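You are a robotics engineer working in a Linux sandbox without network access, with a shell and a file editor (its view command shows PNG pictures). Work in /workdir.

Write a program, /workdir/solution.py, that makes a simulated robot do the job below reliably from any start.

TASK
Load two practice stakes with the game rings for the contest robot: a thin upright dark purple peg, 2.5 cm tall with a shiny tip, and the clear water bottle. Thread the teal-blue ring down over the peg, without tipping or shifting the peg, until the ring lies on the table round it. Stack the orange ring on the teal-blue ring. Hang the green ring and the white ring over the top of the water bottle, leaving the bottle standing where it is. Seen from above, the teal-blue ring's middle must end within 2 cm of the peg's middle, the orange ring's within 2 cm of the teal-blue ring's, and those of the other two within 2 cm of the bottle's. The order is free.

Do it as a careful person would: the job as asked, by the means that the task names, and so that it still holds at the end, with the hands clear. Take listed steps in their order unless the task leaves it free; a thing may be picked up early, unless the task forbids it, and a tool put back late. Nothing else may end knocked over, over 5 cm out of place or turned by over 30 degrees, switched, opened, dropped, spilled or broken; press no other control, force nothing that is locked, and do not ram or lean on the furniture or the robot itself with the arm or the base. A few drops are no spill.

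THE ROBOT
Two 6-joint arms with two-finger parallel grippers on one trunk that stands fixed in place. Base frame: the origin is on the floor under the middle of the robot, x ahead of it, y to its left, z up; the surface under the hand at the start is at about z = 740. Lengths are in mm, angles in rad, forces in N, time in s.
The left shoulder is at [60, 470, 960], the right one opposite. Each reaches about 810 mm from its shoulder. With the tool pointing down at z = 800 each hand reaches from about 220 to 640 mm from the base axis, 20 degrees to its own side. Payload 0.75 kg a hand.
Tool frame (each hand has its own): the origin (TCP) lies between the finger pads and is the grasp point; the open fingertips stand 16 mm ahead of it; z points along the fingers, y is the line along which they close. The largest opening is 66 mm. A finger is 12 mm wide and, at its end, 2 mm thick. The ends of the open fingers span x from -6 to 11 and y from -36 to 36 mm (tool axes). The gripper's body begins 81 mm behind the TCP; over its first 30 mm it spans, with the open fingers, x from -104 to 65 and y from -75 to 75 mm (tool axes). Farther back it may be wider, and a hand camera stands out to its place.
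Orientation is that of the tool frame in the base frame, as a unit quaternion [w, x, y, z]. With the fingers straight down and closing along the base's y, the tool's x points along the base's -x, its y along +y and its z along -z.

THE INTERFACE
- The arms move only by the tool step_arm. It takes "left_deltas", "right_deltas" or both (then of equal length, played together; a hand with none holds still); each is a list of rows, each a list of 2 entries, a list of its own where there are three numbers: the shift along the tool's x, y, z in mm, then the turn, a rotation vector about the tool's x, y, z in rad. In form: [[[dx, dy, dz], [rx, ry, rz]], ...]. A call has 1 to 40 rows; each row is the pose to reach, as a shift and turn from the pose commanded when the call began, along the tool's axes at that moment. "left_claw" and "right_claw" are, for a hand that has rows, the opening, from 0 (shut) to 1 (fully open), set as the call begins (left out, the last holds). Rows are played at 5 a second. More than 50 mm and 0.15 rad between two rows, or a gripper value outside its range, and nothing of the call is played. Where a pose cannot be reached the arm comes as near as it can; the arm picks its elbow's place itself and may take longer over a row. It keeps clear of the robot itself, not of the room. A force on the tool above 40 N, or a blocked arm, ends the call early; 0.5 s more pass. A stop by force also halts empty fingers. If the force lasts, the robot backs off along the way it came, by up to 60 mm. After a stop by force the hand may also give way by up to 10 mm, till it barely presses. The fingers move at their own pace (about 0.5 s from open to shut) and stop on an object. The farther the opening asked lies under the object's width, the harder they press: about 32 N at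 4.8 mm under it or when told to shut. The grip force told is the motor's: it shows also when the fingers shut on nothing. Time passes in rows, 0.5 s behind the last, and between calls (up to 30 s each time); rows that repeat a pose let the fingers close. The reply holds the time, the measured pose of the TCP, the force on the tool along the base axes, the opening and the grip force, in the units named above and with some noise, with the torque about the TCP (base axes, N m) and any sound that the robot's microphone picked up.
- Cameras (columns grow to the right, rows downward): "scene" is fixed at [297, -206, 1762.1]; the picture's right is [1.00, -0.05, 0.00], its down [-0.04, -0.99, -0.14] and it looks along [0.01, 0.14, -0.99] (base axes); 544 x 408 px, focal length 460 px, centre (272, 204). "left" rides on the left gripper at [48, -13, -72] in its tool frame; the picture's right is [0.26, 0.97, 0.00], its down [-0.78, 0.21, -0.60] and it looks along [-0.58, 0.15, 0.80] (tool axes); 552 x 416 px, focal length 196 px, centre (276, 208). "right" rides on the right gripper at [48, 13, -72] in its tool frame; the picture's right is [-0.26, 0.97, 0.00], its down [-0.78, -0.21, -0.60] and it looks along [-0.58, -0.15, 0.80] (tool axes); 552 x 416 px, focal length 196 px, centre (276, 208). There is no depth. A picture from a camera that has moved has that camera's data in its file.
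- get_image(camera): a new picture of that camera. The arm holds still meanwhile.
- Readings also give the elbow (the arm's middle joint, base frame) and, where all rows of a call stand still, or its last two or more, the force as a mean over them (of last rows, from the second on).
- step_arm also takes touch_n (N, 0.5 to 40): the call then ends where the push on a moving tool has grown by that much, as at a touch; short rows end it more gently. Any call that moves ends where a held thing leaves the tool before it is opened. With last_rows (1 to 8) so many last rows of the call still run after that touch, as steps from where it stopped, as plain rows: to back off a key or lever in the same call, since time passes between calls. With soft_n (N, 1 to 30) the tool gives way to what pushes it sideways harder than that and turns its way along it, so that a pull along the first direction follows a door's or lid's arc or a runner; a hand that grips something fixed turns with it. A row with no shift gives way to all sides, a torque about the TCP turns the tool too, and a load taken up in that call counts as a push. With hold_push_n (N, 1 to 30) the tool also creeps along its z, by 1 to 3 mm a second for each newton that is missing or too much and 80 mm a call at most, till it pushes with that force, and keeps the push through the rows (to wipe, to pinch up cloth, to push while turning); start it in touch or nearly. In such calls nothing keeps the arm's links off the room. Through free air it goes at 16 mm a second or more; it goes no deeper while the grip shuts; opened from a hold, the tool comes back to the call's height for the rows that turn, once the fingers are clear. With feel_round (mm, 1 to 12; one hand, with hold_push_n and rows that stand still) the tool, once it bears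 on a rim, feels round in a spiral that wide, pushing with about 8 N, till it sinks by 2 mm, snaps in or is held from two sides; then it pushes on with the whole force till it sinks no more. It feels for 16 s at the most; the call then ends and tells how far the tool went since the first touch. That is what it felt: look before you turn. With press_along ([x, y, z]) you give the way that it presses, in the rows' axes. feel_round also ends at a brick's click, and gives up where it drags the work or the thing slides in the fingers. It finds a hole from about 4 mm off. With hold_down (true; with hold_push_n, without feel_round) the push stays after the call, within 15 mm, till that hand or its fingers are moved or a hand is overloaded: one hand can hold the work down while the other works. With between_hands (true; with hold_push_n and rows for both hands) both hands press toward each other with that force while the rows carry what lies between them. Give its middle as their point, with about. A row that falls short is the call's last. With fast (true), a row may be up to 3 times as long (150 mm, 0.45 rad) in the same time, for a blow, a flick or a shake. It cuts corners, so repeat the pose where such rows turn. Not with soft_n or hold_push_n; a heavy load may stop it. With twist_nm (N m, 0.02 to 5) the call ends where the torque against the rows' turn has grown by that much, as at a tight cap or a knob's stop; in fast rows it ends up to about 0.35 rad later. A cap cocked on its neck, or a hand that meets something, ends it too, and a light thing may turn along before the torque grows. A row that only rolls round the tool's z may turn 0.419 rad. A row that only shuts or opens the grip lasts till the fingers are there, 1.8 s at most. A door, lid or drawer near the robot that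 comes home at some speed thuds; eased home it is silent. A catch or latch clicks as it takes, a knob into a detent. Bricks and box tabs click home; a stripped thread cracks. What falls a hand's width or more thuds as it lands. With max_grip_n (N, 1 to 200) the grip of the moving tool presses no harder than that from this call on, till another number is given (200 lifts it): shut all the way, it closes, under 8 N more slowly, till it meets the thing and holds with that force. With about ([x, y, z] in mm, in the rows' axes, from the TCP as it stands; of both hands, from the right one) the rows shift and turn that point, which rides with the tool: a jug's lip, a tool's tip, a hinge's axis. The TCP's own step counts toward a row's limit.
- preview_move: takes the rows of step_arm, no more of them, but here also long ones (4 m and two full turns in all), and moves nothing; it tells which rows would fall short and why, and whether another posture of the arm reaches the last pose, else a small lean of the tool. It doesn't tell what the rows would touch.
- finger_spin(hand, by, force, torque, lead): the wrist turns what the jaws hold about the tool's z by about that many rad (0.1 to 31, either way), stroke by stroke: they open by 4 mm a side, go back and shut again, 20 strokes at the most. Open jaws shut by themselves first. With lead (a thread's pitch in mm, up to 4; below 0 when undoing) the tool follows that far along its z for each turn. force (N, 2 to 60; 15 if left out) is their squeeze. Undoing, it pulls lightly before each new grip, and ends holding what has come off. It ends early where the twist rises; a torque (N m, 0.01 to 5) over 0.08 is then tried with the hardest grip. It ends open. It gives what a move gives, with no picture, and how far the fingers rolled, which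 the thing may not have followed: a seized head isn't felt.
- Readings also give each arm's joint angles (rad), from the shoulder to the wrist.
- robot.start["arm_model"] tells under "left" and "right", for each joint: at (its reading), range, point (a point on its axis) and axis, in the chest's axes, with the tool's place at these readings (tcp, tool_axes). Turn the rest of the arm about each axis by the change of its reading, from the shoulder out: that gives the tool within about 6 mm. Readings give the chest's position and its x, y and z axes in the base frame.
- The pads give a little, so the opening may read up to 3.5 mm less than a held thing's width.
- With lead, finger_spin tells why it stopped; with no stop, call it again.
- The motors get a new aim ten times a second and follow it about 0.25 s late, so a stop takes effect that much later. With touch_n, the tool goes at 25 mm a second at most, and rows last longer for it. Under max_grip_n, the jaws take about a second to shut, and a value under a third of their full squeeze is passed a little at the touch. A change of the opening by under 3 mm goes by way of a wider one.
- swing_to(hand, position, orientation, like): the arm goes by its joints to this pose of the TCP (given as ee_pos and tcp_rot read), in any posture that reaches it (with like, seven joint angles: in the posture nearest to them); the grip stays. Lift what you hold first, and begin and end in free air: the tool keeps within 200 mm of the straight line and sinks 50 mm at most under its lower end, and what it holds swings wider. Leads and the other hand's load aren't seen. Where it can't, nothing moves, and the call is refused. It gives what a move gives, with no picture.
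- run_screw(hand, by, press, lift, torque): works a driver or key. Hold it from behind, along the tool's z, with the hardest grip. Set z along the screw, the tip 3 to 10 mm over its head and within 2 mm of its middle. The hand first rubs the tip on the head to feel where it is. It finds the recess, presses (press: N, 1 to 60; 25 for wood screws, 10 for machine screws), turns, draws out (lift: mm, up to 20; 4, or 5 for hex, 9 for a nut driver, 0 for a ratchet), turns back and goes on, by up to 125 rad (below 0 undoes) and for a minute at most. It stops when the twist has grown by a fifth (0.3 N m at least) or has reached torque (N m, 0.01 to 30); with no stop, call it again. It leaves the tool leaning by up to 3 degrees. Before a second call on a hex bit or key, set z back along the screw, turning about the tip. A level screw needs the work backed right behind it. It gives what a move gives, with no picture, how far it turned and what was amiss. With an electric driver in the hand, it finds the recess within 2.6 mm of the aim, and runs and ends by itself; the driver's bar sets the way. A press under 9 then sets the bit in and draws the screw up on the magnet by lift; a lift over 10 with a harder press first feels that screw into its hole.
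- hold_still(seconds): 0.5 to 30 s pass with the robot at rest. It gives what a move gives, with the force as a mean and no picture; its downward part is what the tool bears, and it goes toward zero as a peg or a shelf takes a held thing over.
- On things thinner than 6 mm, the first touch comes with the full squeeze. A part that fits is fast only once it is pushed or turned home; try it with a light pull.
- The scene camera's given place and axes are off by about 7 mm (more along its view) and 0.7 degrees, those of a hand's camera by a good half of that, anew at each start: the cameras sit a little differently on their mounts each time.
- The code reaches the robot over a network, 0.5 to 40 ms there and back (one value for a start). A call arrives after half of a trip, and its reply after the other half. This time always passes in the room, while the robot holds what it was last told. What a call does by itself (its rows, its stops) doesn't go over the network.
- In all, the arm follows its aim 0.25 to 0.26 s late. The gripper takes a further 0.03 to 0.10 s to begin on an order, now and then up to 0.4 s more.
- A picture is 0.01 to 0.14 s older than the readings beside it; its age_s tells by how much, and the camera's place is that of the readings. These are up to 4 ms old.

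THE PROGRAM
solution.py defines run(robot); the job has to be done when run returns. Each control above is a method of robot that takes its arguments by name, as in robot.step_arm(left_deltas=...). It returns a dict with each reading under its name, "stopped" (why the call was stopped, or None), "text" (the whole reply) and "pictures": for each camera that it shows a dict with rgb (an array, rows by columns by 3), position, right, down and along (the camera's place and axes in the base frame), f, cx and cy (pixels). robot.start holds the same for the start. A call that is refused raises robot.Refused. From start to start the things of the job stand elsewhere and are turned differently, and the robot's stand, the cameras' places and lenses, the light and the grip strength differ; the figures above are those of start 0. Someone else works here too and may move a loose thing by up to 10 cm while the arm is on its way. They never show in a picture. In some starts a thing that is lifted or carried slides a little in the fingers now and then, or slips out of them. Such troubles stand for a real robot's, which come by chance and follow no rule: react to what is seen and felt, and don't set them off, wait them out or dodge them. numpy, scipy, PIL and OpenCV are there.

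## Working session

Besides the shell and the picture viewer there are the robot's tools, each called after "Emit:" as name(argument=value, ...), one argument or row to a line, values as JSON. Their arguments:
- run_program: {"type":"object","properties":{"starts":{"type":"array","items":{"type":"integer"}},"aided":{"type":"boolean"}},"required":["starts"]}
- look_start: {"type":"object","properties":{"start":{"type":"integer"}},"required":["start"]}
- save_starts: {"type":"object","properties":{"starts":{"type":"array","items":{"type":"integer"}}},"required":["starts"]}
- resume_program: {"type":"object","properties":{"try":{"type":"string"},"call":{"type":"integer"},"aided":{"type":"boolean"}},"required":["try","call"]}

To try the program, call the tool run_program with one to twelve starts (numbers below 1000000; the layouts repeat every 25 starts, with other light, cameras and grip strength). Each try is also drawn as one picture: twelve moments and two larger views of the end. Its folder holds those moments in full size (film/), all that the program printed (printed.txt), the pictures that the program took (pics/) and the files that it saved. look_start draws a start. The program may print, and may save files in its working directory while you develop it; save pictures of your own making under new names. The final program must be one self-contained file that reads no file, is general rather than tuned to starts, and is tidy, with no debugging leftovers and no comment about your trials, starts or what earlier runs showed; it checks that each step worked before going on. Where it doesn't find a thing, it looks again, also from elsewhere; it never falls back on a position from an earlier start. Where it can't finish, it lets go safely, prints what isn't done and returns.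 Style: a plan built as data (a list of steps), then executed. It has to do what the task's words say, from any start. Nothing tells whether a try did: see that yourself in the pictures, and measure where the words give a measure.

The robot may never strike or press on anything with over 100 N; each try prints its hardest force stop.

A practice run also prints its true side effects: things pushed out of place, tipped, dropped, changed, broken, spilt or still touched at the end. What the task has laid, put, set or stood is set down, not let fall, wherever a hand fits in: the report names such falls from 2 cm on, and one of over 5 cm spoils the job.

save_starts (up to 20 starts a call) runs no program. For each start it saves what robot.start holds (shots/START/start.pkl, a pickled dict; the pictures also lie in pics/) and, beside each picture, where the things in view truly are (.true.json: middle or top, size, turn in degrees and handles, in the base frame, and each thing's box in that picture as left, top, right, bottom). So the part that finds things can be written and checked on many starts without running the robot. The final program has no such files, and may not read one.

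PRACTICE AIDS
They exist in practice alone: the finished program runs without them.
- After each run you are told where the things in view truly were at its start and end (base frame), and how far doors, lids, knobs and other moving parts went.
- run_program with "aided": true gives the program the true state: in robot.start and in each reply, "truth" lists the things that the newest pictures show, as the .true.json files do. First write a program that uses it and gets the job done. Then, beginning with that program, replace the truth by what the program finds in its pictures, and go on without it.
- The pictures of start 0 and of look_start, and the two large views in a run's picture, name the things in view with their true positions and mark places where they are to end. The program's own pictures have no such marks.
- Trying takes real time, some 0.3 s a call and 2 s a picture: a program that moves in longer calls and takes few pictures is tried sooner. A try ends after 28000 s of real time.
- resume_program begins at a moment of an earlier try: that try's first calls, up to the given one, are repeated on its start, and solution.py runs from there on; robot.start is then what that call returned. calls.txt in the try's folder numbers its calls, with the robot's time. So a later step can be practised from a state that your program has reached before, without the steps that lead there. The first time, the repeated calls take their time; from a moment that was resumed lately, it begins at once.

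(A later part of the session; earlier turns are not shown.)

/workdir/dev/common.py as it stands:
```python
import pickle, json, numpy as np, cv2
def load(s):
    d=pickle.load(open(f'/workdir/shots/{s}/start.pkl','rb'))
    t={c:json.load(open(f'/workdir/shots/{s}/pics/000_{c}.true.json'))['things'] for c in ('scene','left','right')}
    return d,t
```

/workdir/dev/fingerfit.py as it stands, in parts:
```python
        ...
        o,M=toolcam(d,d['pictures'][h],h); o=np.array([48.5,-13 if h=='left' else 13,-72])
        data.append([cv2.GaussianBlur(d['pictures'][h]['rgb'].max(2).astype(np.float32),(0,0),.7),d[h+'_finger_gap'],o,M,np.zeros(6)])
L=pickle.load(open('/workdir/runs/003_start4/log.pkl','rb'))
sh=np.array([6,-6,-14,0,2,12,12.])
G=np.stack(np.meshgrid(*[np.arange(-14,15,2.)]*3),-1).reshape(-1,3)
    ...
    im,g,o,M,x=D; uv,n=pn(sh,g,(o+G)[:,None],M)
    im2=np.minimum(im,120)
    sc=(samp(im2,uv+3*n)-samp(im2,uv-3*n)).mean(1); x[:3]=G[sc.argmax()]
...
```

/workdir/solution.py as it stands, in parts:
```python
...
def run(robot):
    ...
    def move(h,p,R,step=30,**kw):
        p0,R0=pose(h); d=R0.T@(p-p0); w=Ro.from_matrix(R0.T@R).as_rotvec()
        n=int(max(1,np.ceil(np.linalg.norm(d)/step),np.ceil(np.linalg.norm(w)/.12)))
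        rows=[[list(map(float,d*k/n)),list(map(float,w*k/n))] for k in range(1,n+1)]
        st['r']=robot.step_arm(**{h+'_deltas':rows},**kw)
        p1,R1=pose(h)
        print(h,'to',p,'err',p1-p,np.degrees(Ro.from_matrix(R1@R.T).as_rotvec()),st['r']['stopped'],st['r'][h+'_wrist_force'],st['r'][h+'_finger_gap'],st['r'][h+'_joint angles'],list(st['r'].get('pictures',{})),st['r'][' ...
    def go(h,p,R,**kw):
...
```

View /workdir/dev/h.png

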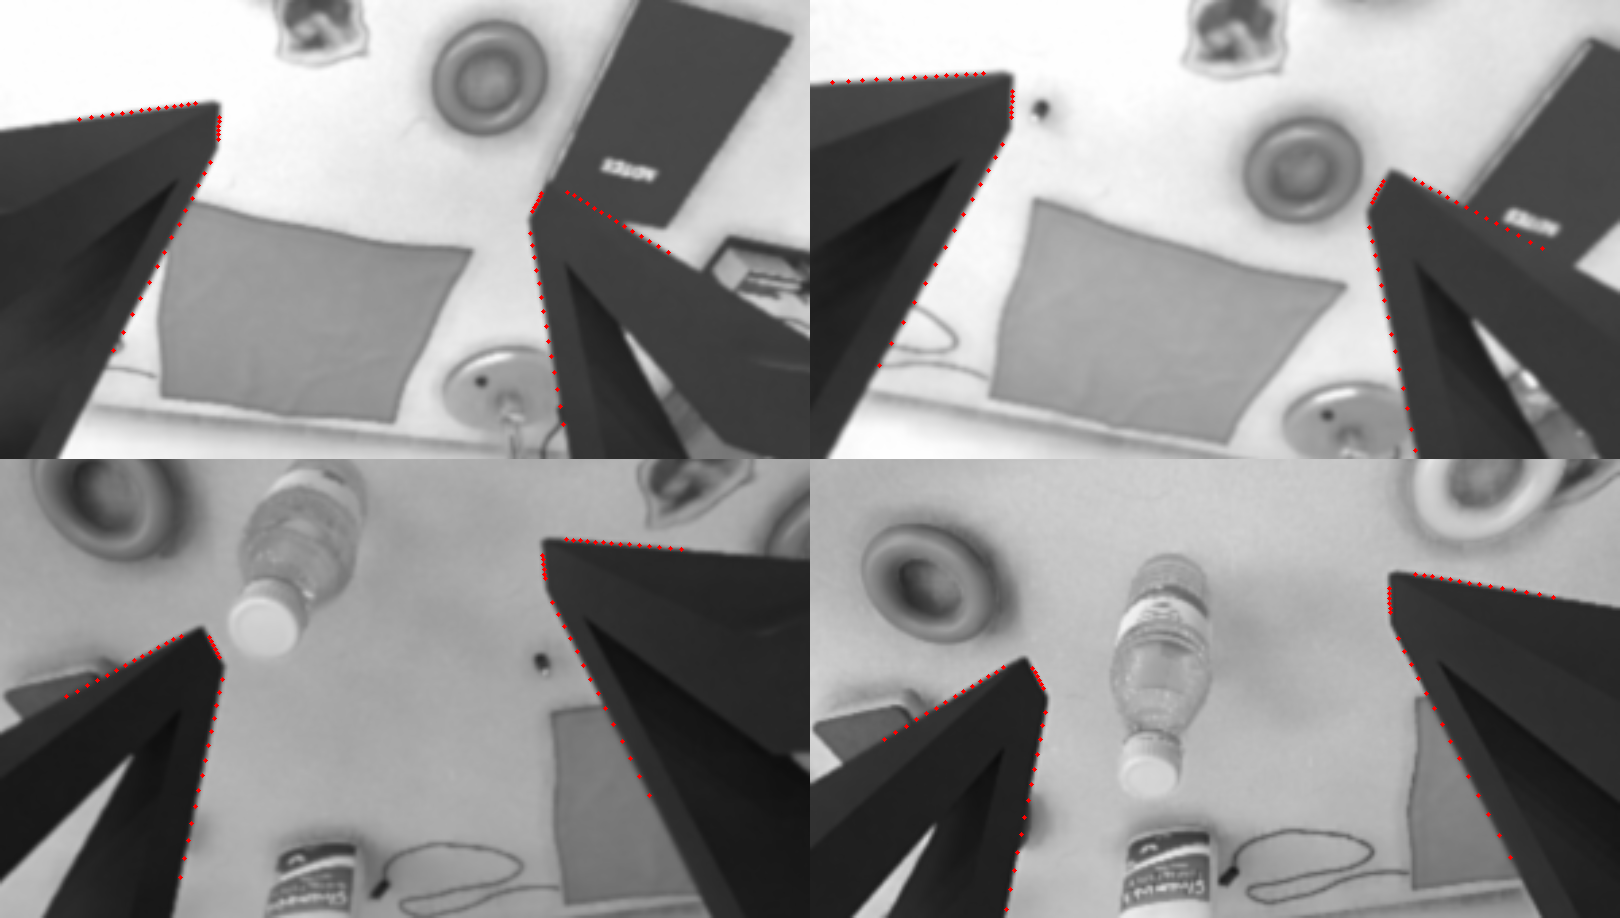

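```bash
cd /workdir; cat > dev/colours.py <<'E'
import sys; sys.path.insert(0,'/workdir/dev')
from common import *
from scipy.ndimage import map_coordinates as mc
np.set_printoptions(precision=2,suppress=True,linewidth=200)
def bal(rgb):
    a=rgb.astype(np.float32); v=a.max(2); s=1-a.min(2)/np.maximum(v,1)
    m=(v>.62*np.percentile(v,90))&(s<.33)&(v<250)
    w=np.median(a[m],0); return a/w,w
from collections import defaultdict
D=defaultdict(list);W=[]
for s in range(40):
    d,t=load(s)
    for c in t:
        a,w=bal(d['pictures'][c]['rgb']); W.append(w)
        hsv=cv2.cvtColor(a,cv2.COLOR_RGB2HSV)
        rings=[x for x in t[c] if x['name']=='game ring']
        if len(rings)!=4: print(s,c,len(rings)); continue
        for nm,x in list(zip(['teal','orange','green','white'],rings))+[('lid',x) for x in t[c] if x['name']=='lid']+[('peg',x) for x in t[c] if x['name'][:4]=='step']:
            if 'box' not in x: continue
            l,tp,r,b=x['box']; p=hsv[tp:b,l:r].reshape(-1,3); q=a[tp:b,l:r].reshape(-1,3)
            if nm=='white':
                m=p[:,2]>=np.percentile(p[:,2],70); D[nm].append(np.r_[np.median(q[m],0),np.median(q[m,2]/q[m,0])])
            elif nm=='peg':
                m=p[:,2]<=np.percentile(p[:,2],20); D[nm].append(np.r_[np.median(q[m],0),np.median((q[m,0]+q[m,2])/2-q[m,1])])
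            else:
                m=(p[:,1]>.45)&(p[:,2]>.25)
                if m.sum()>30: D[nm].append(np.r_[np.median(p[m],0),np.median(q[m],0)])
for k,v in D.items(): print(k,len(v)); print(np.percentile(v,[0,5,50,95,100],axis=0))
W=np.array(W); print(np.percentile(np.c_[W,W[:,2]/W[:,0]],[0,5,50,95,100],axis=0))
E
python3 dev/colours.py
```

```text
teal 117
[[200.1    0.58   0.56   0.18   0.44   0.56]
 [200.29   0.63   0.59   0.2    0.46   0.59]
 [200.71   0.65   0.66   0.22   0.51   0.66]
 [201.51   0.68   0.72   0.25   0.56   0.72]
 [202.32   0.69   0.74   0.28   0.57   0.74]]
orange 119
[[19.19  0.64  0.88  0.88  0.47  0.23]
 [20.09  0.67  0.93  0.93  0.5   0.25]
 [21.11  0.71  1.02  1.02  0.55  0.29]
 [21.91  0.74  1.12  1.12  0.61  0.33]
 [23.    0.75  1.14  1.14  0.64  0.35]]
green 102
[[143.73   0.53   0.55   0.25   0.55   0.37]
 [145.46   0.54   0.66   0.28   0.66   0.44]
 [146.97   0.55   0.72   0.31   0.72   0.49]
 [148.09   0.58   0.76   0.33   0.76   0.52]
 [150.11   0.59   0.82   0.37   0.82   0.56]]
white 119
[[1.   1.01 1.04 1.04]
 [1.16 1.21 1.27 1.07]
 [1.24 1.29 1.37 1.09]
 [1.33 1.37 1.45 1.17]
 [1.36 1.4  1.47 1.25]]
lid 80
[[43.77  0.52  0.79  0.79  0.66  0.25]
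 [45.93  0.64  1.04  1.04  0.86  0.27]
 [47.08  0.73  1.18  1.18  1.01  0.31]
 [48.8   0.77  1.3   1.3   1.1   0.38]
 [55.43  0.79  1.33  1.33  1.19  0.58]]
peg 67
[[ 0.08  0.    0.   -0.  ]
 [ 0.14  0.07  0.03  0.01]
 [ 0.27  0.22  0.24  0.02]
 [ 0.41  0.38  0.39  0.04]
 [ 0.45  0.42  0.42  0.04]]
[[121.   113.   101.     0.73]
 [150.95 145.95 131.95   0.79]
 [179.   168.5  153.5    0.85]
 [215.05 201.   179.05   0.94]
 [231.   210.   191.     1.03]]
```

```bash
cd /workdir; python3 - <<'E'
import sys; sys.path.insert(0,'dev')
from common import *
from scipy.spatial.transform import Rotation as Ro
def proj(c,P):
    q=(np.array(P,float)-c['position'])@np.array([c['right'],c['down'],c['along']]).T
    return q[...,:2]/q[...,2:]*c['f']+[c['cx']-.5,c['cy']-.5]
def box(im,c,lo,hi,col,p=np.zeros(3),R=np.eye(3),k=1.5):
    V=np.array([[x,y,z] for x in(lo[0],hi[0]) for y in(lo[1],hi[1]) for z in(lo[2],hi[2])])
    for i in range(8):
        for j in range(i):
            if bin(i^j).count('1')==1:
                P=(V[i]+np.linspace(0,1,30)[:,None]*(V[j]-V[i]))@R.T+p
                P=P[(P-c['position'])@c['along']>100]
                if len(P): cv2.polylines(im,[np.round((proj(c,P)+.5)*k).astype(np.int32)],False,col,1)
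ims=[]
for s in (2,4,10,17):
    d,t=load(s); c=d['pictures']['scene']
    im=cv2.resize((255*(c['rgb']/255.)**.6).astype(np.uint8),None,fx=1.5,fy=1.5,interpolation=cv2.INTER_CUBIC)
    box(im,c,(-160,-600,793),(180,600,833),(255,0,0))
    for h in('left','right'):
        q=d[h+'_tcp_rot']; R=Ro.from_quat([*q[1:],q[0]]).as_matrix(); p=np.array(d[h+'_ee_pos'])
        box(im,c,(-104,-75,-111),(65,75,-81),(0,255,0),p,R)
    ims.append(im)
cv2.imwrite('dev/h.png',np.vstack([np.hstack(ims[:2]),np.hstack(ims[2:])])[...,::-1])
E
```

```text
(no output)
```

View /workdir/dev/h.png

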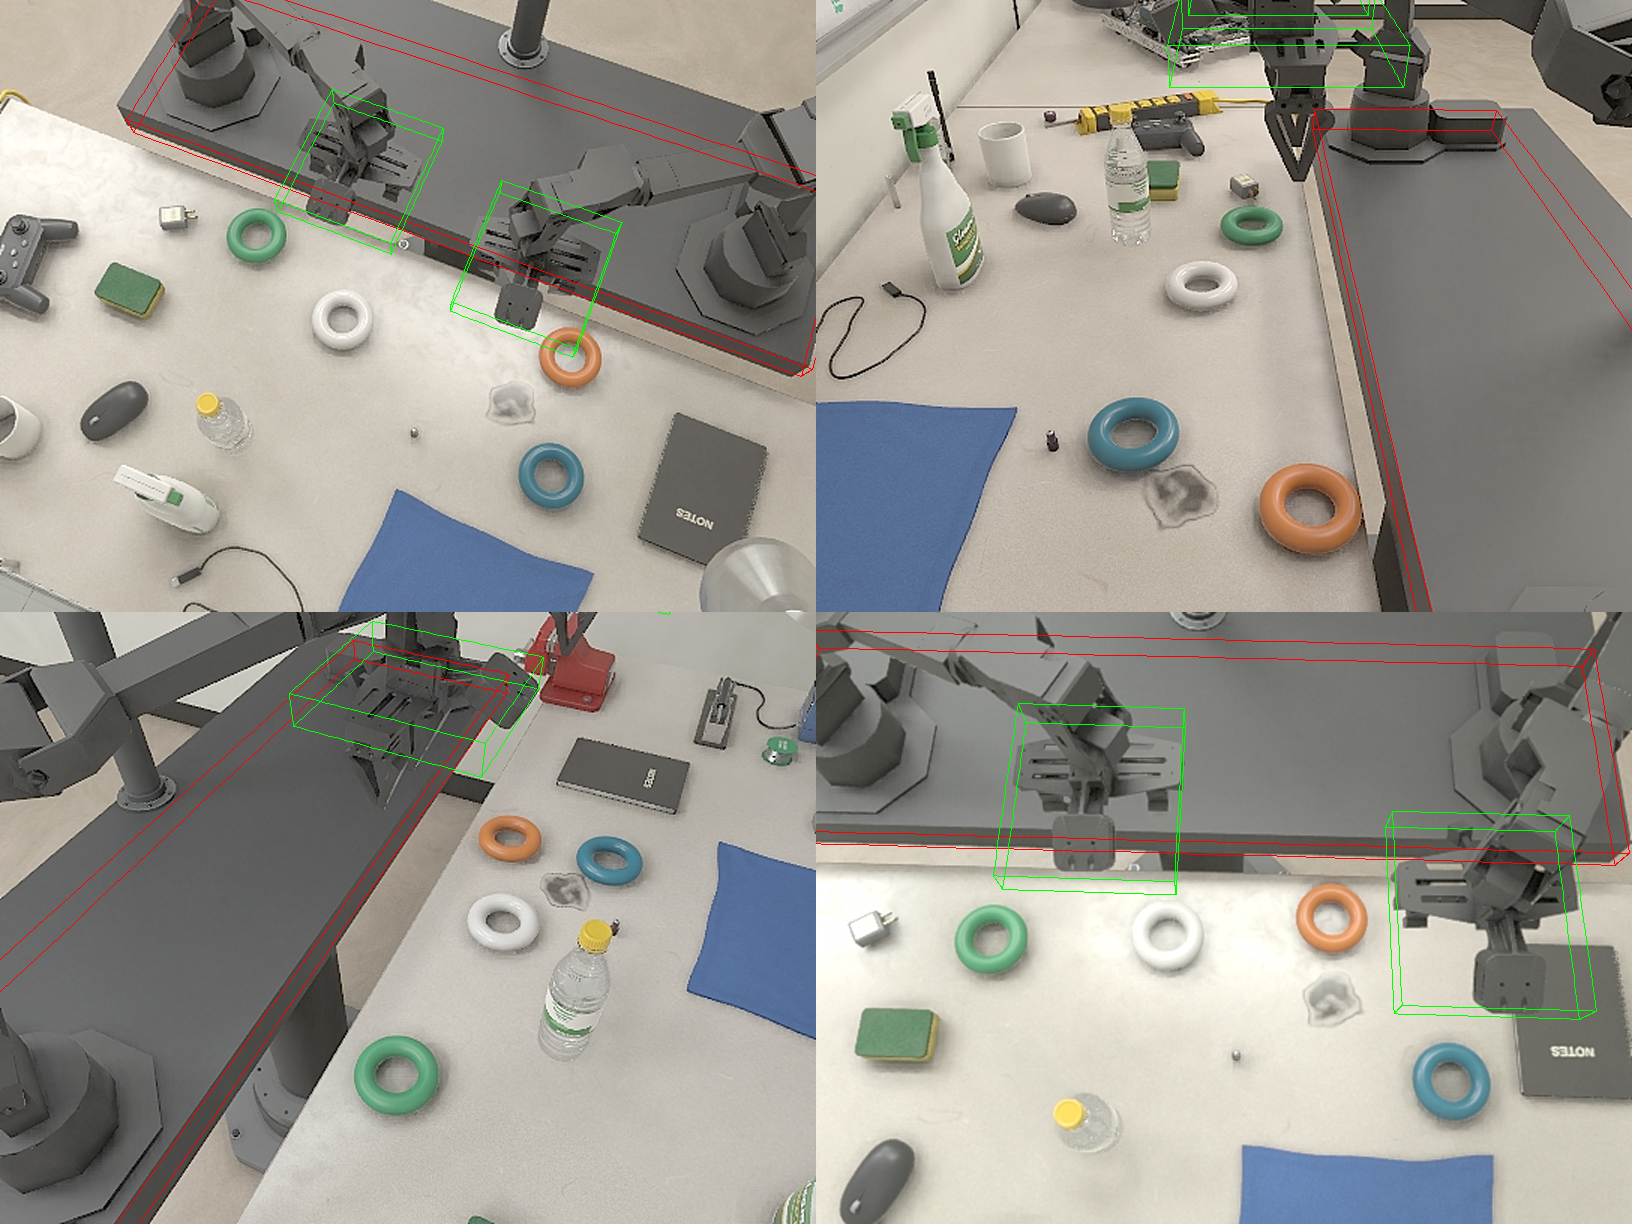

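```bash
cd /workdir; cat > dev/p0_head.py <<'E'
"""Load the two practice stakes (a peg and a water bottle) with the four game rings.

A ring is pinched across its tube, one finger in its hole, with the hand leaning outward so
that the inner finger leaves the hole free for the stake. The arm's own readings are only
rough, so every close approach is steered by the hand camera, which is first located against
the fingertips that it sees. Lengths are in mm and angles in rad.
"""

from collections import namedtuple

import cv2
import numpy as np
from scipy import ndimage
from scipy.spatial.transform import Rotation

UP = np.array([0.0, 0.0, 1.0])

TABLE = 740.0
WORK_AREA = np.array([[170.0, -560.0], [740.0, 560.0]])
RING_RADIUS = 37.0  # of the tube's middle line
TUBE_RADIUS = 13.0
PEG_RADIUS, PEG_HEIGHT = 6.0, 25.0
BOTTLE_RADIUS, BOTTLE_HEIGHT = 32.0, 216.0
LID_RADIUS, LID_HEIGHT = 16.0, 15.0
FINGERTIP = 16.0  # ahead of the TCP
FULL_GAP = 66.0

# Hue in degrees, its tolerance, and the channel weights that set the colour off from grey.
COLOURS = {
    "teal": (200.0, 10.0, (-1.0, 0.3, 0.7)),
    "orange": (21.0, 10.0, (1.0, -0.4, -0.6)),
    "green": (147.0, 14.0, (-0.7, 1.0, -0.3)),
    "lid": (47.0, 11.0, (0.5, 0.5, -1.0)),
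}
RINGS = ("teal", "orange", "green", "white")


def unit(v):
    return v / np.linalg.norm(v, axis=-1, keepdims=True)


def turn(rotvec):
    return Rotation.from_rotvec(rotvec).as_matrix()


def turn_between(a, b):
    """The least rotation that takes the direction a to the direction b."""
    axis = np.cross(a, b)
    sine = np.linalg.norm(axis)
    return turn(axis * np.arctan2(sine, a @ b) / max(sine, 1e-12))


def ramp(value, low, high):
    return np.clip((value - low) / (high - low), 0.0, 1.0)


def circle(count, normal=UP):
    """Unit vectors evenly spread round a normal."""
    angles = np.arange(count) * 2 * np.pi / count
    flat = np.column_stack([np.cos(angles), np.sin(angles), np.zeros(count)])
    return flat @ turn_between(UP, normal).T


def apart(a, b):
    """Distance as seen from above."""
    return np.linalg.norm((a - b)[..., :2], axis=-1)
E
cat > dev/p1_vision.py <<'E'


# ------------------------------------------------------------------------------ seeing

Ring = namedtuple("Ring", "centre normal")
Fit = namedtuple("Fit", "value share count spread")


def sample(image, pixels):
    """Values of an image at sub-pixel places, zero outside it."""
    grid = np.clip(pixels, -9.0, 9e3).astype(np.float32).reshape(len(pixels), -1, 2)
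    values = cv2.remap(image, grid, None, cv2.INTER_LINEAR)
    return values.reshape(pixels.shape[:-1] + image.shape[2:])


class View:
    """A picture, balanced so that the table is a neutral 1, and the place of its camera."""

    def __init__(self, picture, origin=None, axes=None):
        raw = cv2.GaussianBlur(picture["rgb"].astype(np.float32), (0, 0), 0.7)
        top, bottom = raw.max(2), raw.min(2)
        table = (top > 0.62 * np.percentile(top, 90)) & (bottom > 0.67 * top) & (top < 250)
        self.rgb = raw / (np.median(raw[table], 0) if table.any() else np.float32(170))
        self.hue, self.saturation, self.value = cv2.split(cv2.cvtColor(self.rgb, cv2.COLOR_RGB2HSV))
        self.origin = np.array(picture["position"] if origin is None else origin, float)
        self.axes = np.array([picture[k] for k in ("right", "down", "along")] if axes is None else axes)
        self.focal = picture["f"]
        self.middle = np.array([picture["cx"], picture["cy"]]) - 0.5
        self.clear = np.ones_like(self.value)

    def project(self, points, origin=None, axes=None):
        origin = self.origin if origin is None else origin
        local = (points - origin) @ (self.axes if axes is None else axes).T
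        return self.middle + self.focal * local[..., :2] / np.maximum(local[..., 2:], 1.0)

    def rays(self, pixels):
        flat = (np.asarray(pixels, float) - self.middle) / self.focal
        return unit(np.concatenate([flat, np.ones_like(flat[..., :1])], -1) @ self.axes)

    def on_level(self, pixel, height):
        """Where the ray of a pixel comes down to a height."""
        ray = self.rays(pixel)
        return self.origin + ray * (height - self.origin[2]) / min(ray[2], -1e-3)

    def pixels_per_mm(self, point):
        return self.focal / max((point - self.origin) @ self.axes[2], 1.0)

    def hide(self, points, margin=2):
        """Mark the convex hull of some points as blocking the sight."""
        hull = cv2.convexHull(np.round(np.clip(self.project(points), -9e3, 9e3)).astype(np.int32))
        cv2.fillConvexPoly(self.clear, hull, 0.0)
        cv2.polylines(self.clear, [hull], True, 0.0, 2 * margin)

    def likeness(self, name):
        """From 0 to 1 for each pixel: has it the colour of this thing?"""
        if name == "white":
            return ramp(self.value, 0.6, 0.8) * ramp(self.saturation, 0.32, 0.24)
        hue, tolerance, _ = COLOURS[name]
        return (ramp(np.abs(self.hue - hue), 1.3 * tolerance, 0.8 * tolerance)
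                * ramp(self.saturation, 0.25, 0.42) * ramp(self.value, 0.12, 0.22))

    def tint(self, name):
        """An image that steps down at the edge of this thing."""
        return self.rgb @ np.array(COLOURS[name][2], np.float32)


def find_edges(image, pixels, normals, reach, least):
    """Offsets along the normals of the steepest fall (in a colour image: the steepest change)."""
    steps = np.arange(-reach - 1.0, reach + 1.1, 0.5)
    profile = sample(image, pixels[:, None] + steps[:, None] * normals[:, None])
    fall = profile[:, :-2] - profile[:, 2:]
    if fall.ndim == 3:
        fall = np.linalg.norm(fall, axis=2)
    steps = steps[1:-1]
    rows = np.arange(len(pixels))
    best = (fall * (1 - 0.4 * (steps / reach) ** 2))[:, 1:-1].argmax(1) + 1
    before, peak, after = (fall[rows, best + k] for k in (-1, 0, 1))
    shift = np.clip(0.5 * (before - after) / np.minimum(before - 2 * peak + after, -1e-9), -1, 1)
    return steps[best] + 0.5 * shift, peak > least


def fit_outline(view, image, outline, slack, reaches, least, own=None):
    """Fit the parameters of an outline to the edges in an image.

    outline(x) gives pixels, outward normals and which of them the shape itself leaves in sight;
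    slack tells how far each parameter may be from zero; own marks pixels of the shape's colour.
    """
    slack = np.asarray(slack, float)
    x = np.zeros(len(slack))
    for reach in reaches:
        pixels, normals, usable = outline(x)
        for side in (-2.0, 0.0, 2.0):
            usable = usable & (sample(view.clear, pixels + side * normals) > 0.9)
        offsets, found = find_edges(image, pixels, normals, reach, least)
        edges = pixels + offsets[:, None] * normals
        found &= usable & (sample(view.clear, edges + normals) > 0.9)
        if own is not None:
            found &= sample(own, edges - 2.0 * normals) > 0.4

        def misses(trial):
            return ((edges - outline(trial)[0]) * normals).sum(1)

        nudges = np.diag(slack * 1e-3)
        slope = np.column_stack([(offsets - misses(x + d)) / d.sum() for d in nudges])
        step = np.zeros_like(x)
        for scale in np.geomspace(reach, max(0.2 * reach, 0.5), 5):
            weights = found / (1 + ((offsets - slope @ step) / scale) ** 2) ** 2
            knowledge = slope.T @ (weights[:, None] * slope) + np.diag(slack ** -2)
            step = np.linalg.solve(knowledge, slope.T @ (weights * offsets) - x / slack ** 2)
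        x = x + step
    count = int((found & (np.abs(misses(x)) < 1.0)).sum())
    return Fit(x, count / max(usable.sum(), 1), count, np.sqrt(np.diag(np.linalg.inv(knowledge))))


def finger_edges(gap):
    """Points on the fingertips' outline in tool axes, and the way that it runs at each."""
    edges = [((12.8, 13.1, -9.0), (7.5, 2.7, FINGERTIP), np.linspace(0.0, 0.9, 14)),
             ((7.5, 0.0, FINGERTIP), (-2.0, 0.0, FINGERTIP), np.linspace(0.25, 0.75, 6)),
             ((-2.0, 0.0, FINGERTIP), (-16.3, 3.9, -24.0), np.linspace(0.08, 1.0, 14))]
    points, ways = [], []
    for side in (-1, 1):
        for begin, end, shares in edges:
            begin, end = ((np.array(p) + [0, gap / 2, 0]) * [1, side, 1] for p in (begin, end))
            points.append(begin + shares[:, None] * (end - begin))
            ways.append(np.tile(unit(begin - end) * side, (len(shares), 1)))
    return np.vstack(points), np.vstack(ways)


def finger_corners(gap, side):
    """Corners in tool axes of a hull that covers one finger as the hand camera sees it."""
    corners = np.array([(7.5, 0, 16), (7.5, 2.7, 16), (-2, 0, 16), (-26, 6, -50), (20, 27, -42),
                        (25, 30, -25), (-26, 45, -50)], float)
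    return (corners + [0, gap / 2, 0]) * [1, side, 1]


def find_mount(view, gap):
    """Fit the place of a hand camera to the fingertips; the view is given in tool axes."""
    points, ways = finger_edges(gap)

    def outline_from(origin, axes):
        pixels = view.project(points, origin, axes)
        along = unit(view.project(points + 0.1 * ways, origin, axes) - pixels)
        return pixels, along[..., ::-1] * [1, -1]

    steps = np.arange(-8.0, 8.1, 2.0)
    shifts = np.stack(np.meshgrid(steps, steps, np.arange(-18.0, 18.1, 2.0)), -1).reshape(-1, 3)
    origins = view.origin + shifts @ view.axes
    pixels, normals = outline_from(origins[:, None], view.axes)
    capped = np.minimum(view.value, 0.7)
    contrast = (sample(capped, pixels + 3 * normals) - sample(capped, pixels - 3 * normals)).mean(1)
    rough = origins[contrast.argmax()]

    def place(x):
        return rough + x[:3], view.axes @ turn(x[3:])

    def outline(x):
        return *outline_from(*place(x)), np.ones(len(points), bool)

    fit = fit_outline(view, -view.value, outline, [20] * 3 + [0.012] * 3, (6, 4, 3, 2), 0.04)
    return fit._replace(value=place(fit.value))


def ring_outline(view, ring, count=60):
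    """The outer and the inner outline of a torus."""
    spokes = circle(count, ring.normal)
    line = ring.centre + RING_RADIUS * spokes
    sight = line - view.origin
    radial, axial = (sight * spokes).sum(1), sight @ ring.normal
    facing = np.arctan2(axial, radial)
    aside = np.arccos(np.clip(-TUBE_RADIUS / np.hypot(radial, axial), -1, 1))
    angles = np.concatenate([facing + aside, facing - aside])[:, None]
    outward = np.cos(angles) * np.tile(spokes, (2, 1)) + np.sin(angles) * ring.normal
    points = np.tile(line, (2, 1)) + TUBE_RADIUS * outward
    pixels = view.project(points)
    rays = unit(points + 1.5 * outward - view.origin)
    gaps = np.sqrt(np.maximum((sight ** 2).sum(1) - (rays @ sight.T) ** 2, 0)).min(1)
    normals = outward @ view.axes[:2].T
    return pixels, unit(normals), gaps > TUBE_RADIUS + 0.5


def fit_ring(view, name, guess, shift, tilt, reaches):
    """Fit a ring near a guess; shift (three numbers) and tilt tell how far off that may be."""
    across = circle(4, guess.normal)[:2]

    def ring(x):
        return Ring(guess.centre + x[:3], unit(guess.normal + x[3:] @ across))

    image, least = (view.rgb, 0.04) if name == "white" else (view.tint(name), 0.025)
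    own = view.likeness(name)
    if name == "white":
        own = ramp(view.value, 0.4, 0.55) * ramp(view.saturation, 0.4, 0.3)
    fit = fit_outline(view, image, lambda x: ring_outline(view, ring(x)), [*shift, tilt, tilt],
                      reaches, least, own)
    return fit._replace(value=ring(fit.value))


def ring_scores(view, name, centres, normals=UP):
    """How much the picture looks like a ring at each of many poses, from 0 to 1."""
    first = unit(np.cross(normals, [0.6, 0.8, 0.0]))[..., None, :]
    second = np.cross(np.asarray(normals)[..., None, :], first)
    flat = circle(20)
    spokes = flat[:, :1] * first + flat[:, 1:2] * second

    def at(image, radius):
        return sample(image, view.project(centres[:, None] + radius * spokes))

    like = view.likeness(name)
    if name == "white":
        blue = np.ascontiguousarray(view.rgb[..., 2])
        beside = np.minimum(at(blue, 55.0), at(blue, 64.0))
        evidence = at(like, RING_RADIUS) * ramp(at(blue, RING_RADIUS) - beside, 0.04, 0.2)
        evidence *= ramp(at(blue, RING_RADIUS) - at(blue, 12.0), 0.04, 0.2) * ramp(at(blue, RING_RADIUS), 0.9, 1.05)
    else:
        evidence = (at(like, RING_RADIUS - 5) + at(like, RING_RADIUS + 5)) / 2
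        evidence *= (1 - at(like, 66.0)) * (1 - 0.7 * at(like, 6.0))
    clear = at(view.clear, RING_RADIUS)
    return (evidence * clear).sum(1) / np.maximum(clear.sum(1), 0.7 * len(flat))


def find_ring(view, name, height, near=None, within=150.0, close_up=False):
    """Search a level for a ring that lies flat. A close-up also tells its height and tilt."""
    low, high = WORK_AREA if near is None else (near[:2] - within, near[:2] + within)
    xs, ys = np.arange(low[0], high[0], 6.0), np.arange(low[1], high[1], 6.0)
    centres = np.stack(np.meshgrid(xs, ys, [height]), -1).reshape(-1, 3)
    scores = ring_scores(view, name, centres)
    fits = []
    while len(fits) < 3 and scores.max() > 0.4:
        centre = centres[scores.argmax()]
        scores[apart(centres, centre) < 30] = 0
        reach = max(3.0, 8 * view.pixels_per_mm(centre))
        shift, tilt = ((30, 30, 30), 0.2) if close_up else ((30, 30, 0.5), 0.02)
        fits.append(fit_ring(view, name, Ring(centre, UP), shift, tilt, np.geomspace(reach, 2, 5)))
        if fits[-1].share > 0.8:
            break
    fits = [fit for fit in fits if fit.share > 0.55 and fit.count >= 45]
    return max(fits, key=lambda fit: fit.count, default=None)
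E
cat > dev/build.sh <<'E'
#!/bin/bash
cd /workdir/dev; cat p[0-9]_*.py > lib.py; cp lib.py ../solution.py
E
chmod +x dev/build.sh; dev/build.sh
cat > dev/t_rings.py <<'E'
import sys,time; sys.path.insert(0,'/workdir/dev')
from common import *
import lib; from lib import *
np.set_printoptions(precision=1,suppress=True,linewidth=200)
def tpose(r,h):
    q=r[h+'_tcp_rot']; return np.array(r[h+'_ee_pos']),Rotation.from_quat([*q[1:],q[0]]).as_matrix()
def mount(d,h):
    c=d['pictures'][h]; p,R=tpose(d,h); v=View(c); v.origin=R.T@(v.origin-p); v.axes=v.axes@R
    return find_mount(v,d[h+'_finger_gap'])
def hview(pic,r,h,m):
    p,R=tpose(r,h); v=View(pic,p+R@m[0],m[1]@R.T)
    for s in(-1,1): v.hide(finger_corners(r[h+'_finger_gap'],s)@R.T+p)
    return v
if __name__=='__main__':
  t0=time.time(); sh=[]; ES=[]
  for s in range(40):
    d,t=load(s); line=f'{s}'
    true={n:np.array(x['centre']) for n,x in zip(RINGS,[x for x in t['scene'] if x['name']=='game ring'])}
    for c in('scene','left','right'):
        if c=='scene': v=View(d['pictures'][c])
        else: m=mount(d,c); sh.append(m.share); v=hview(d['pictures'][c],d,c,m.value)
        line+=f' | {c[0]}'
        for n in RINGS:
            f=find_ring(v,n,753,close_up=c!='scene')
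            if f is None: line+='    -   '
            else:
                e=f.value.centre-true[n]; line+=f' {np.linalg.norm(e[:2]):3.0f}/{f.share:.1f}'
                if c!='scene': ES.append((np.linalg.norm(f.value.centre-v.origin)/np.linalg.norm(true[n]-v.origin),RINGS.index(n)))
    print(line)
  print(time.time()-t0,np.sort(sh)[:8]*100); ES=np.array(ES)
  for i in range(4): print(RINGS[i],np.percentile(ES[ES[:,1]==i,0],[10,50,90])*100)
E
python3 dev/t_rings.py
```

```text
0 | s   6/0.7   5/0.8   9/0.8    -    | l  11/0.7   8/0.7    -     14/0.8 | r    -     19/0.7  18/0.7  12/0.8
1 | s  11/0.8  13/0.9  16/0.9  12/0.7 | l  18/0.7  21/0.7  30/0.9  14/0.9 | r    -     31/0.7  36/0.8  31/0.9
2 | s  13/0.7  12/0.9  23/0.8  19/0.8 | l  11/0.8   3/0.7    -     33/0.9 | r    -      6/0.7  15/0.8  12/0.9
3 | s   6/0.7   6/0.8  10/0.8   9/0.8 | l   8/0.8  14/0.8  24/0.7  12/0.9 | r    -     19/0.8  13/0.8  14/0.7
4 | s   6/0.8   4/0.7   9/0.8    -    | l  21/0.7   7/0.9  26/0.7  25/0.7 | r    -     18/0.8   5/0.8   4/1.0
5 | s  11/0.8  11/0.9  12/0.7  12/0.9 | l  37/0.8  34/0.8    -     41/0.9 | r    -       -     19/1.0    -   
6 | s  24/0.6  25/0.9    -     17/0.7 | l  28/0.8  26/0.8  10/0.9  24/0.8 | r    -     23/0.8  27/0.8  18/0.7
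7 | s  20/0.7    -     15/0.6  16/0.8 | l  54/0.8  60/0.7  49/0.9  56/1.0 | r    -     16/1.0    -      6/0.9
8 | s   7/0.8  10/0.9  17/0.9  13/1.0 | l  25/0.8  11/0.7    -     38/0.8 | r  56/0.6  27/0.8  27/0.9  14/1.0
9 | s  17/0.7  16/0.8  18/0.9  16/0.9 | l  13/0.8  16/0.7    -     15/0.8 | r  74/1.0    -     19/0.8  28/0.9
10 | s  16/0.6  13/0.9   7/0.7  11/0.8 | l   9/0.7  13/0.7    -     20/0.8 | r    -     17/0.8  21/0.8  17/1.0
11 | s  20/0.8  20/0.7  23/0.9  22/0.6 | l  36/0.8  29/0.9  33/0.8  33/0.8 | r    -     36/0.7  16/0.7  25/0.8
12 | s   3/0.8   5/0.9   8/0.9    -    | l  17/0.8    -       -     17/1.0 | r    -     12/0.7   5/0.8   6/0.9
13 | s  12/0.6  10/0.8  14/0.8  14/0.7 | l  25/0.8  16/0.8  20/0.7  17/0.9 | r    -      5/0.7   5/0.8   4/0.9
14 | s  10/0.6  10/0.8  10/0.7  11/0.6 | l  22/0.7  27/0.8    -       -    | r    -     17/0.7  29/0.9  22/0.8
15 | s  14/0.8  15/0.8  17/0.9    -    | l  17/0.7   9/0.7    -     26/0.9 | r    -      2/0.7  30/0.9  13/0.8
16 | s  13/0.8  15/0.9  14/0.9    -    | l  34/0.7  37/0.7    -     43/0.9 | r    -     23/1.0  32/0.8  23/0.9
17 | s   9/0.6  10/0.7   9/0.8  11/0.6 | l  22/0.7    -       -       -    | r    -     35/0.8  36/0.7  34/0.7
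18 | s    -      9/0.8  11/0.8    -    | l  40/1.0  17/0.8  16/0.8  19/0.9 | r    -      9/0.9  10/0.9   8/0.9
19 | s  20/0.7  19/0.8  22/0.8    -    | l  26/0.8  19/0.6    -     15/0.9 | r    -      7/0.8   7/0.8   6/0.8
20 | s    -     15/0.9  15/0.8  15/0.8 | l  60/0.9  34/0.6    -     37/0.6 | r    -     22/0.7  24/0.8  24/0.8
21 | s   1/0.7   2/0.8   5/0.7   4/0.6 | l  26/0.8  20/0.8  22/0.9  25/1.0 | r    -     13/0.7   1/0.8   8/0.8
22 | s  29/0.8  29/0.9  28/0.7  28/0.8 | l  19/0.8   6/0.7  10/0.8   5/0.8 | r    -      6/0.7   2/0.8   3/0.9
23 | s  15/0.8  15/0.9  16/0.9  15/0.8 | l  40/0.8  41/0.7    -     40/0.6 | r    -     23/0.8    -     17/0.9
24 | s  12/0.6   7/0.9   5/0.8   2/1.0 | l  28/0.7  17/0.7    -       -    | r    -     30/0.7  30/0.8  28/0.9
25 | s  14/0.7  14/0.7  15/0.9  15/0.7 | l  11/0.7   9/0.7    -     13/0.8 | r    -     28/0.7  20/0.8  14/0.7
26 | s  18/0.7  17/0.9  17/0.9  18/0.7 | l  14/0.8  20/0.7    -     14/0.9 | r  49/0.6  24/0.8  37/0.9  33/1.0
27 | s   2/0.8   2/0.9   3/0.9   1/0.8 | l  11/0.7    -       -     35/1.0 | r  40/0.9   8/0.7  16/0.8  14/0.8
28 | s    -      6/0.7   8/0.7   5/0.7 | l   7/0.8  14/0.7  24/0.7  13/0.8 | r    -     22/0.7  13/0.8  15/0.8
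29 | s    -     12/0.7  13/0.7  12/0.7 | l  21/0.7   9/0.8  29/0.8  23/0.8 | r  29/0.8    -      5/0.7   7/0.7
30 | s  17/0.9  14/0.7  21/0.9  16/0.7 | l  36/0.8  33/0.8    -     40/1.0 | r  49/1.0    -      1/0.8  17/0.9
31 | s  18/0.6  17/0.9    -       -    | l  36/0.8  30/0.9  16/0.7  22/0.8 | r    -     23/0.7  27/0.8  17/0.6
32 | s  32/0.6  24/1.0  17/0.8  18/0.8 | l  68/0.7  60/0.8  40/0.9  59/0.8 | r    -     14/1.0  22/1.0   5/0.7
33 | s  21/0.7  23/0.6  24/0.6  23/0.6 | l  23/0.7   7/0.7    -     28/0.9 | r    -     23/0.8  33/0.8  13/0.9
34 | s    -      4/0.7   5/0.6   4/0.6 | l  17/0.8  18/0.7    -     18/0.8 | r  69/1.0    -     23/0.9  27/0.9
35 | s  11/0.7  12/0.9  11/0.7  12/0.8 | l   4/0.8  11/0.7  34/0.9   8/0.9 | r    -     16/0.8  18/0.8  16/1.0
36 | s   9/0.8   9/0.9  13/0.9  13/0.8 | l  37/0.8  32/0.8  39/0.8  38/0.9 | r    -     37/0.7  19/0.8  27/0.8
37 | s   0/0.8   2/0.9   6/0.8   3/0.7 | l  21/0.8  19/0.7    -     16/0.9 | r    -      8/0.7   7/0.8   8/0.9
38 | s   9/0.8   9/0.9   6/0.9   6/0.7 | l  24/0.7    -       -     18/0.9 | r    -      7/0.7   4/0.8   4/0.8
39 | s   4/0.7   8/0.6   8/0.9   8/0.8 | l  24/0.8  27/0.8    -       -    | r    -     17/0.8  42/0.9  24/0.8
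59.42250370979309 [66.2 72.1 75.  75.  77.9 77.9 77.9 79.4]
teal [101.5 103.  107.4]
orange [ 98.9 100.1 101.9]
green [100.  100.8 103.7]
white [ 97.6  99.3 101.1]
```

```bash
cd /workdir; cat > dev/t_dims.py <<'E'
from t_rings import *
from collections import defaultdict
def fit_dims(v,n,ring):
    across=circle(4,ring.normal)[:2]
    def ol(x):
        lib.TUBE_RADIUS=13+x[5]
        o=ring_outline(v,Ring(ring.centre+x[:3],unit(ring.normal+x[3:5]@across))); lib.TUBE_RADIUS=13.; return o
    im,least=(v.rgb,.04) if n=='white' else (v.tint(n),.025)
    f=fit_outline(v,im,ol,[30,30,30,.2,.2,3],[4,3,3,2,2],least)
    return f,ol(f.value)
D=defaultdict(list); ims=[]
for s in range(40):
    d,t=load(s)
    true={n:np.array(x['centre']) for n,x in zip(RINGS,[x for x in t['scene'] if x['name']=='game ring'])}
    for c in('left','right','scene'):
        v=hview(d['pictures'][c],d,c,mount(d,c).value) if c!='scene' else View(d['pictures'][c])
        for n in RINGS:
            f=find_ring(v,n,753,near=true[n],within=80,close_up=c!='scene')
            if f is None or f.count<70: continue
            g,ol=fit_dims(v,n,f.value)
            D[n,c=='scene'].append([13+g.value[5],g.share*100,100*np.linalg.norm(f.value.centre+g.value[:3]-v.origin)/np.linalg.norm(true[n]-v.origin)])
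            if s in(3,10) and c=='left' or (s,c,n)==(10,'right','green'):
                u=v.project(f.value.centre); k=4; im=cv2.resize(cv2.getRectSubPix(d['pictures'][c]['rgb'],(90,90),tuple(map(float,u))),None,fx=k,fy=k,interpolation=cv2.INTER_CUBIC)
                for p in ol[0][ol[2]]: cv2.circle(im,tuple(np.round((p-u+45)*k-.5).astype(int)),1,(255,0,0),-1)
                ims.append(im)
for k,v in D.items(): print(k,len(v),np.percentile(v,[10,50,90],axis=0).T.ravel())
ims=(ims+ims)[:8]
cv2.imwrite('/workdir/dev/h.png',np.vstack([np.hstack(ims[:4]),np.hstack(ims[4:])])[...,::-1])
L=pickle.load(open('/workdir/runs/003_start4/log.pkl','rb')); m=mount(load(4)[0],'left').value
for tag,c,r,rd in L:
    if c=='scene': continue
    v=hview(r['pictures'][c],rd,c,m); f=find_ring(v,'teal',753,close_up=True); g,_=fit_dims(v,'teal',f.value)
    print(tag,f.share,13+g.value[5],g.share,f.value.centre+g.value[:3]-[436,132,753],57.3*unit(f.value.normal+g.value[3:5]@circle(4,f.value.normal)[:2]))
E
cd dev; python3 t_dims.py
```

```text
('teal', False) 41 [ 10.7  10.9  11.2  99.2 100.  100.   96.9  97.7  99. ]
('orange', False) 67 [ 11.7  11.8  11.9 100.  100.  100.   96.1  97.   97.9]
('white', False) 69 [ 11.9  12.2  12.5  95.2  99.2 100.   95.9  97.3  98.4]
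('green', False) 42 [ 11.3  11.5  11.7  98.4 100.  100.   96.5  97.3  98.4]
('teal', True) 32 [ 10.9  11.3  11.5  99.2 100.  100.   96.9  98.1  98.6]
('orange', True) 39 [ 11.6  11.8  11.9  73.7 100.  100.   96.4  97.3  98.3]
('green', True) 36 [ 11.4  11.6  11.8 100.  100.  100.   96.8  97.6  98.3]
('white', True) 32 [ 11.1  11.6  12.   86.1  95.8 100.   96.9  98.1  99.1]
1 0 150 0.5833333333333334 11.360107481525576 0.9166666666666666 [0.2 5.2 6.1] [ 1.4 -2.  57.2]
1 0 80 0.5982905982905983 11.83043111645772 0.8376068376068376 [-0.6  2.9  2. ] [ 1.  -1.7 57.3]Traceback (most recent call last):
  File "/workdir/dev/t_dims.py", line 32, in <module>
    v=hview(r['pictures'][c],rd,c,m); f=find_ring(v,'teal',753,close_up=True); g,_=fit_dims(v,'teal',f.value)
                                                                                                     ^^^^^^^
AttributeError: 'NoneType' object has no attribute 'value'
```

View /workdir/dev/h.png

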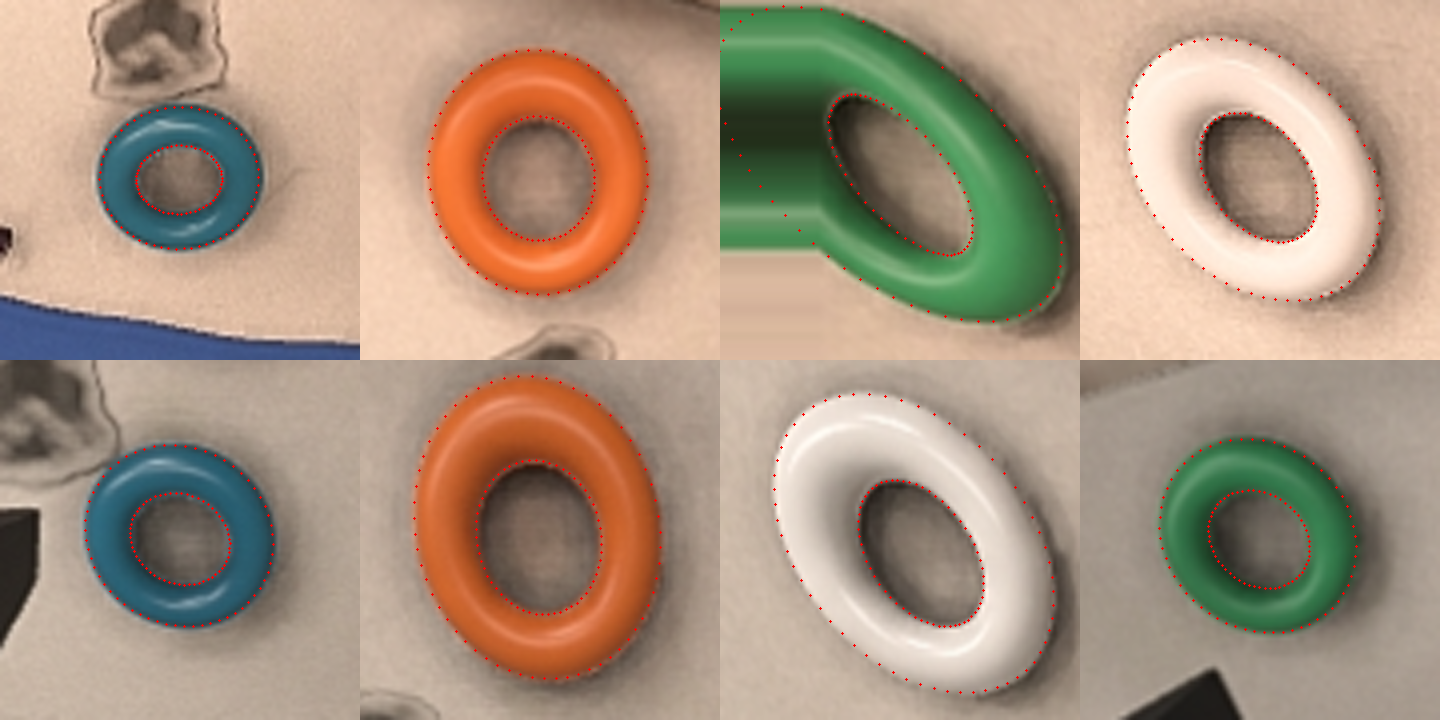

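```bash
cd /workdir/dev; sed -i 's/^RING_RADIUS = 37.0/RING_RADIUS = 38.0/; s/^TUBE_RADIUS = 13.0/TUBE_RADIUS = 12.6/' p0_head.py
python3 - <<'E'
import re
s=open('p1_vision.py').read()
s=s.replace('''        raw = cv2.GaussianBlur(picture["rgb"].astype(np.float32), (0, 0), 0.7)
        top, bottom = raw.max(2), raw.min(2)
        table = (top > 0.62 * np.percentile(top, 90)) & (bottom > 0.67 * top) & (top < 250)
        self.rgb = raw / (np.median(raw[table], 0) if table.any() else np.float32(170))
''','''        raw = picture["rgb"].astype(np.float32)
        top, bottom = raw.max(2), raw.min(2)
        table = (top > 0.62 * np.percentile(top, 90)) & (bottom > 0.67 * top) & (top < 250)
        raw /= np.median(raw[table], 0) if table.any() else 170.0
        self.rgb = cv2.GaussianBlur(raw, (0, 0), 0.7)
        self.light = cv2.GaussianBlur(raw ** GAMMA, (0, 0), 0.7)
''').replace("return self.rgb @ np.array(COLOURS","return self.light @ np.array(COLOURS").replace('(view.rgb, 0.04) if name == "white" else (view.tint(name), 0.025)','(view.light, 0.04) if name == "white" else (view.tint(name), 0.012)')
open('p1_vision.py','w').write(s)
s=open('p0_head.py').read().replace("FULL_GAP = 66.0\n","FULL_GAP = 66.0\nGAMMA = 2.2\n"); open('p0_head.py','w').write(s)
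s=open('t_dims.py').read().replace('13+','12.6+').replace('=13.;','=12.6;').replace("(v.rgb,.04)","(v.light,.04)").replace(".025)",".012)").replace("range(40)","range(20)").replace("D=defaultdict(list); ims","lib.GAMMA=float(sys.argv[1]); D=defaultdict(list); ims"); open('t_dims.py','w').write(s)
s=open('fingerfit.py').read().replace("cv2.GaussianBlur(d['pictures'][h]['rgb'].max(2).astype(np.float32),(0,0),.7)","cv2.GaussianBlur(255*(d['pictures'][h]['rgb'].max(2).astype(np.float32)/255)**2.2,(0,0),.7)").replace("np.minimum(im,120)","np.minimum(im,50)").replace("b>8","b>5").replace("sh=np.array([6,-6,-14,0,2,12,12.])","sh=np.array([7.5,-2,-16,3,2.7,12.8,13.])"); open('fingerfit.py','w').write(s)
E
./build.sh; (python3 t_dims.py 2.2 > /tmp/a; python3 t_dims.py 1.6 >/tmp/b) & python3 fingerfit.py | head -6; wait; cat /tmp/a; head -8 /tmp/b
```

```text
[  7.26  -2.63 -16.53   3.73   2.08  12.49  12.57] 0.12049510248924734 [-0.55  0.24 -1.25 -0.03  0.   -0.03] [3.48 2.38 4.3  0.27 0.23 0.26]
[  7.3   -2.45 -16.61   3.85   2.48  12.46  13.09] 0.10291355276542219 [-0.39  0.41 -1.41 -0.07 -0.01 -0.13] [3.51 2.49 4.39 0.3  0.28 0.75]
[  7.5   -2.24 -16.37   3.83   2.43  12.74  12.89] 0.09676870713222499 [-0.2   0.42 -1.4  -0.07 -0.02 -0.14] [3.5  2.48 4.36 0.3  0.28 0.76]
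[  7.55  -2.19 -16.29   3.82   2.44  12.83  12.72] 0.0898123222864042 [-0.15  0.44 -1.4  -0.07 -0.01 -0.15] [3.49 2.5  4.39 0.29 0.27 0.81]
[  7.58  -2.14 -16.26   3.83   2.5   12.82  12.88] 0.08522815296518649 [-0.1   0.43 -1.4  -0.07 -0.01 -0.14] [3.49 2.49 4.39 0.29 0.27 0.81]
[  7.61  -2.14 -16.25   3.83   2.44  12.84  12.86] 0.08632086467263844 [-0.1   0.42 -1.4  -0.07 -0.01 -0.14] [3.49 2.49 4.38 0.28 0.27 0.8 ]
('teal', False) 20 [10.4 10.9 12.5 86.6 90.  94.2 94.1 96.9 99.8]
('orange', False) 35 [ 11.5  11.8  12.2  87.6  97.1 100.   98.5  99.5 100.6]
('white', False) 30 [ 11.1  12.1  12.5  72.2  98.3 100.   98.1  99.4 100.9]
('green', False) 20 [  9.3  10.4  12.4  79.8  87.5  93.9  96.4  99.  100.9]
('teal', True) 19 [ 10.   10.9  11.4  81.3  86.7  91.5  97.2  98.9 101. ]
('orange', True) 16 [ 10.3  10.7  10.9  89.6  97.1 100.   98.2  99.1  99.6]
('green', True) 16 [  7.9  10.1  10.8  88.3  93.3  98.3  98.8  99.6 100.4]
('white', True) 8 [ 10.4  11.3  11.7  89.1  95.4  98.8  99.2  99.9 101. ]
1 0 150 0.9 12.70521762033536 0.8833333333333333 [0.3 3.2 0.9] [-0.4 -0.9 57.3]
1 0 80 0.8189655172413793 12.690840252967014 0.8189655172413793 [-0.5  1.  -0.4] [ 0.  -1.  57.3]
1 0 40 0.6454545454545455 12.691847777968645 0.7636363636363637 [-0.7  0.4 -1.3] [ 0.1 -1.  57.3]
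-1 0 150 0.9666666666666667 12.654394180611144 0.9583333333333334 [0.1 2.4 0.7] [-1.   0.6 57.3]
-1 0 80 0.9827586206896551 12.715699838412895 0.9827586206896551 [-0.6  0.3 -1. ] [-0.6  0.1 57.3]
-1 0 40 0.9903846153846154 12.742947508044779 0.9903846153846154 [-0.7 -0.4 -1.7] [-0.1 -0.5 57.3]
-1 0.3 150 0.9310344827586207 12.659876253106248 0.9913793103448276 [-3.9  5.7 -1.9] [ 0.3 -0.3 57.3]
-1 0.3 80 0.9727272727272728 12.78916491358586 0.9727272727272728 [-3.2  3.  -3.1] [ 0.2 -0.8 57.3]
-1 0.3 40 0.90625 12.77235274094924 0.90625 [-3.   1.5 -3.9] [ 0.3 -1.4 57.3]
('teal', False) 21 [ 11.   11.3  11.7  94.2  99.2 100.   98.7  99.5 101.2]
('orange', False) 36 [ 11.9  12.1  12.3  99.2 100.  100.   98.9  99.6 100.8]
('white', False) 31 [ 12.   12.4  12.6  93.3 100.  100.   98.2  99.6 101. ]
('green', False) 21 [ 11.4  11.5  12.1  90.5  97.5 100.   99.2 100.  100.7]
('teal', True) 19 [ 10.7  11.1  12.5  86.7  96.7  98.3  98.   99.3 101.6]
('orange', True) 19 [ 11.   11.5  11.8  88.   96.7 100.   98.5  99.6 100. ]
('green', True) 17 [ 10.9  11.4  11.6  97.5 100.  100.   99.   99.6 100.4]
('white', True) 14 [ 10.8  11.5  11.8  86.5  96.2 100.   99.2 100.  100.9]Exception ignored on flushing sys.stdout:
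BrokenPipeError: [Errno 32] Broken pipe
```

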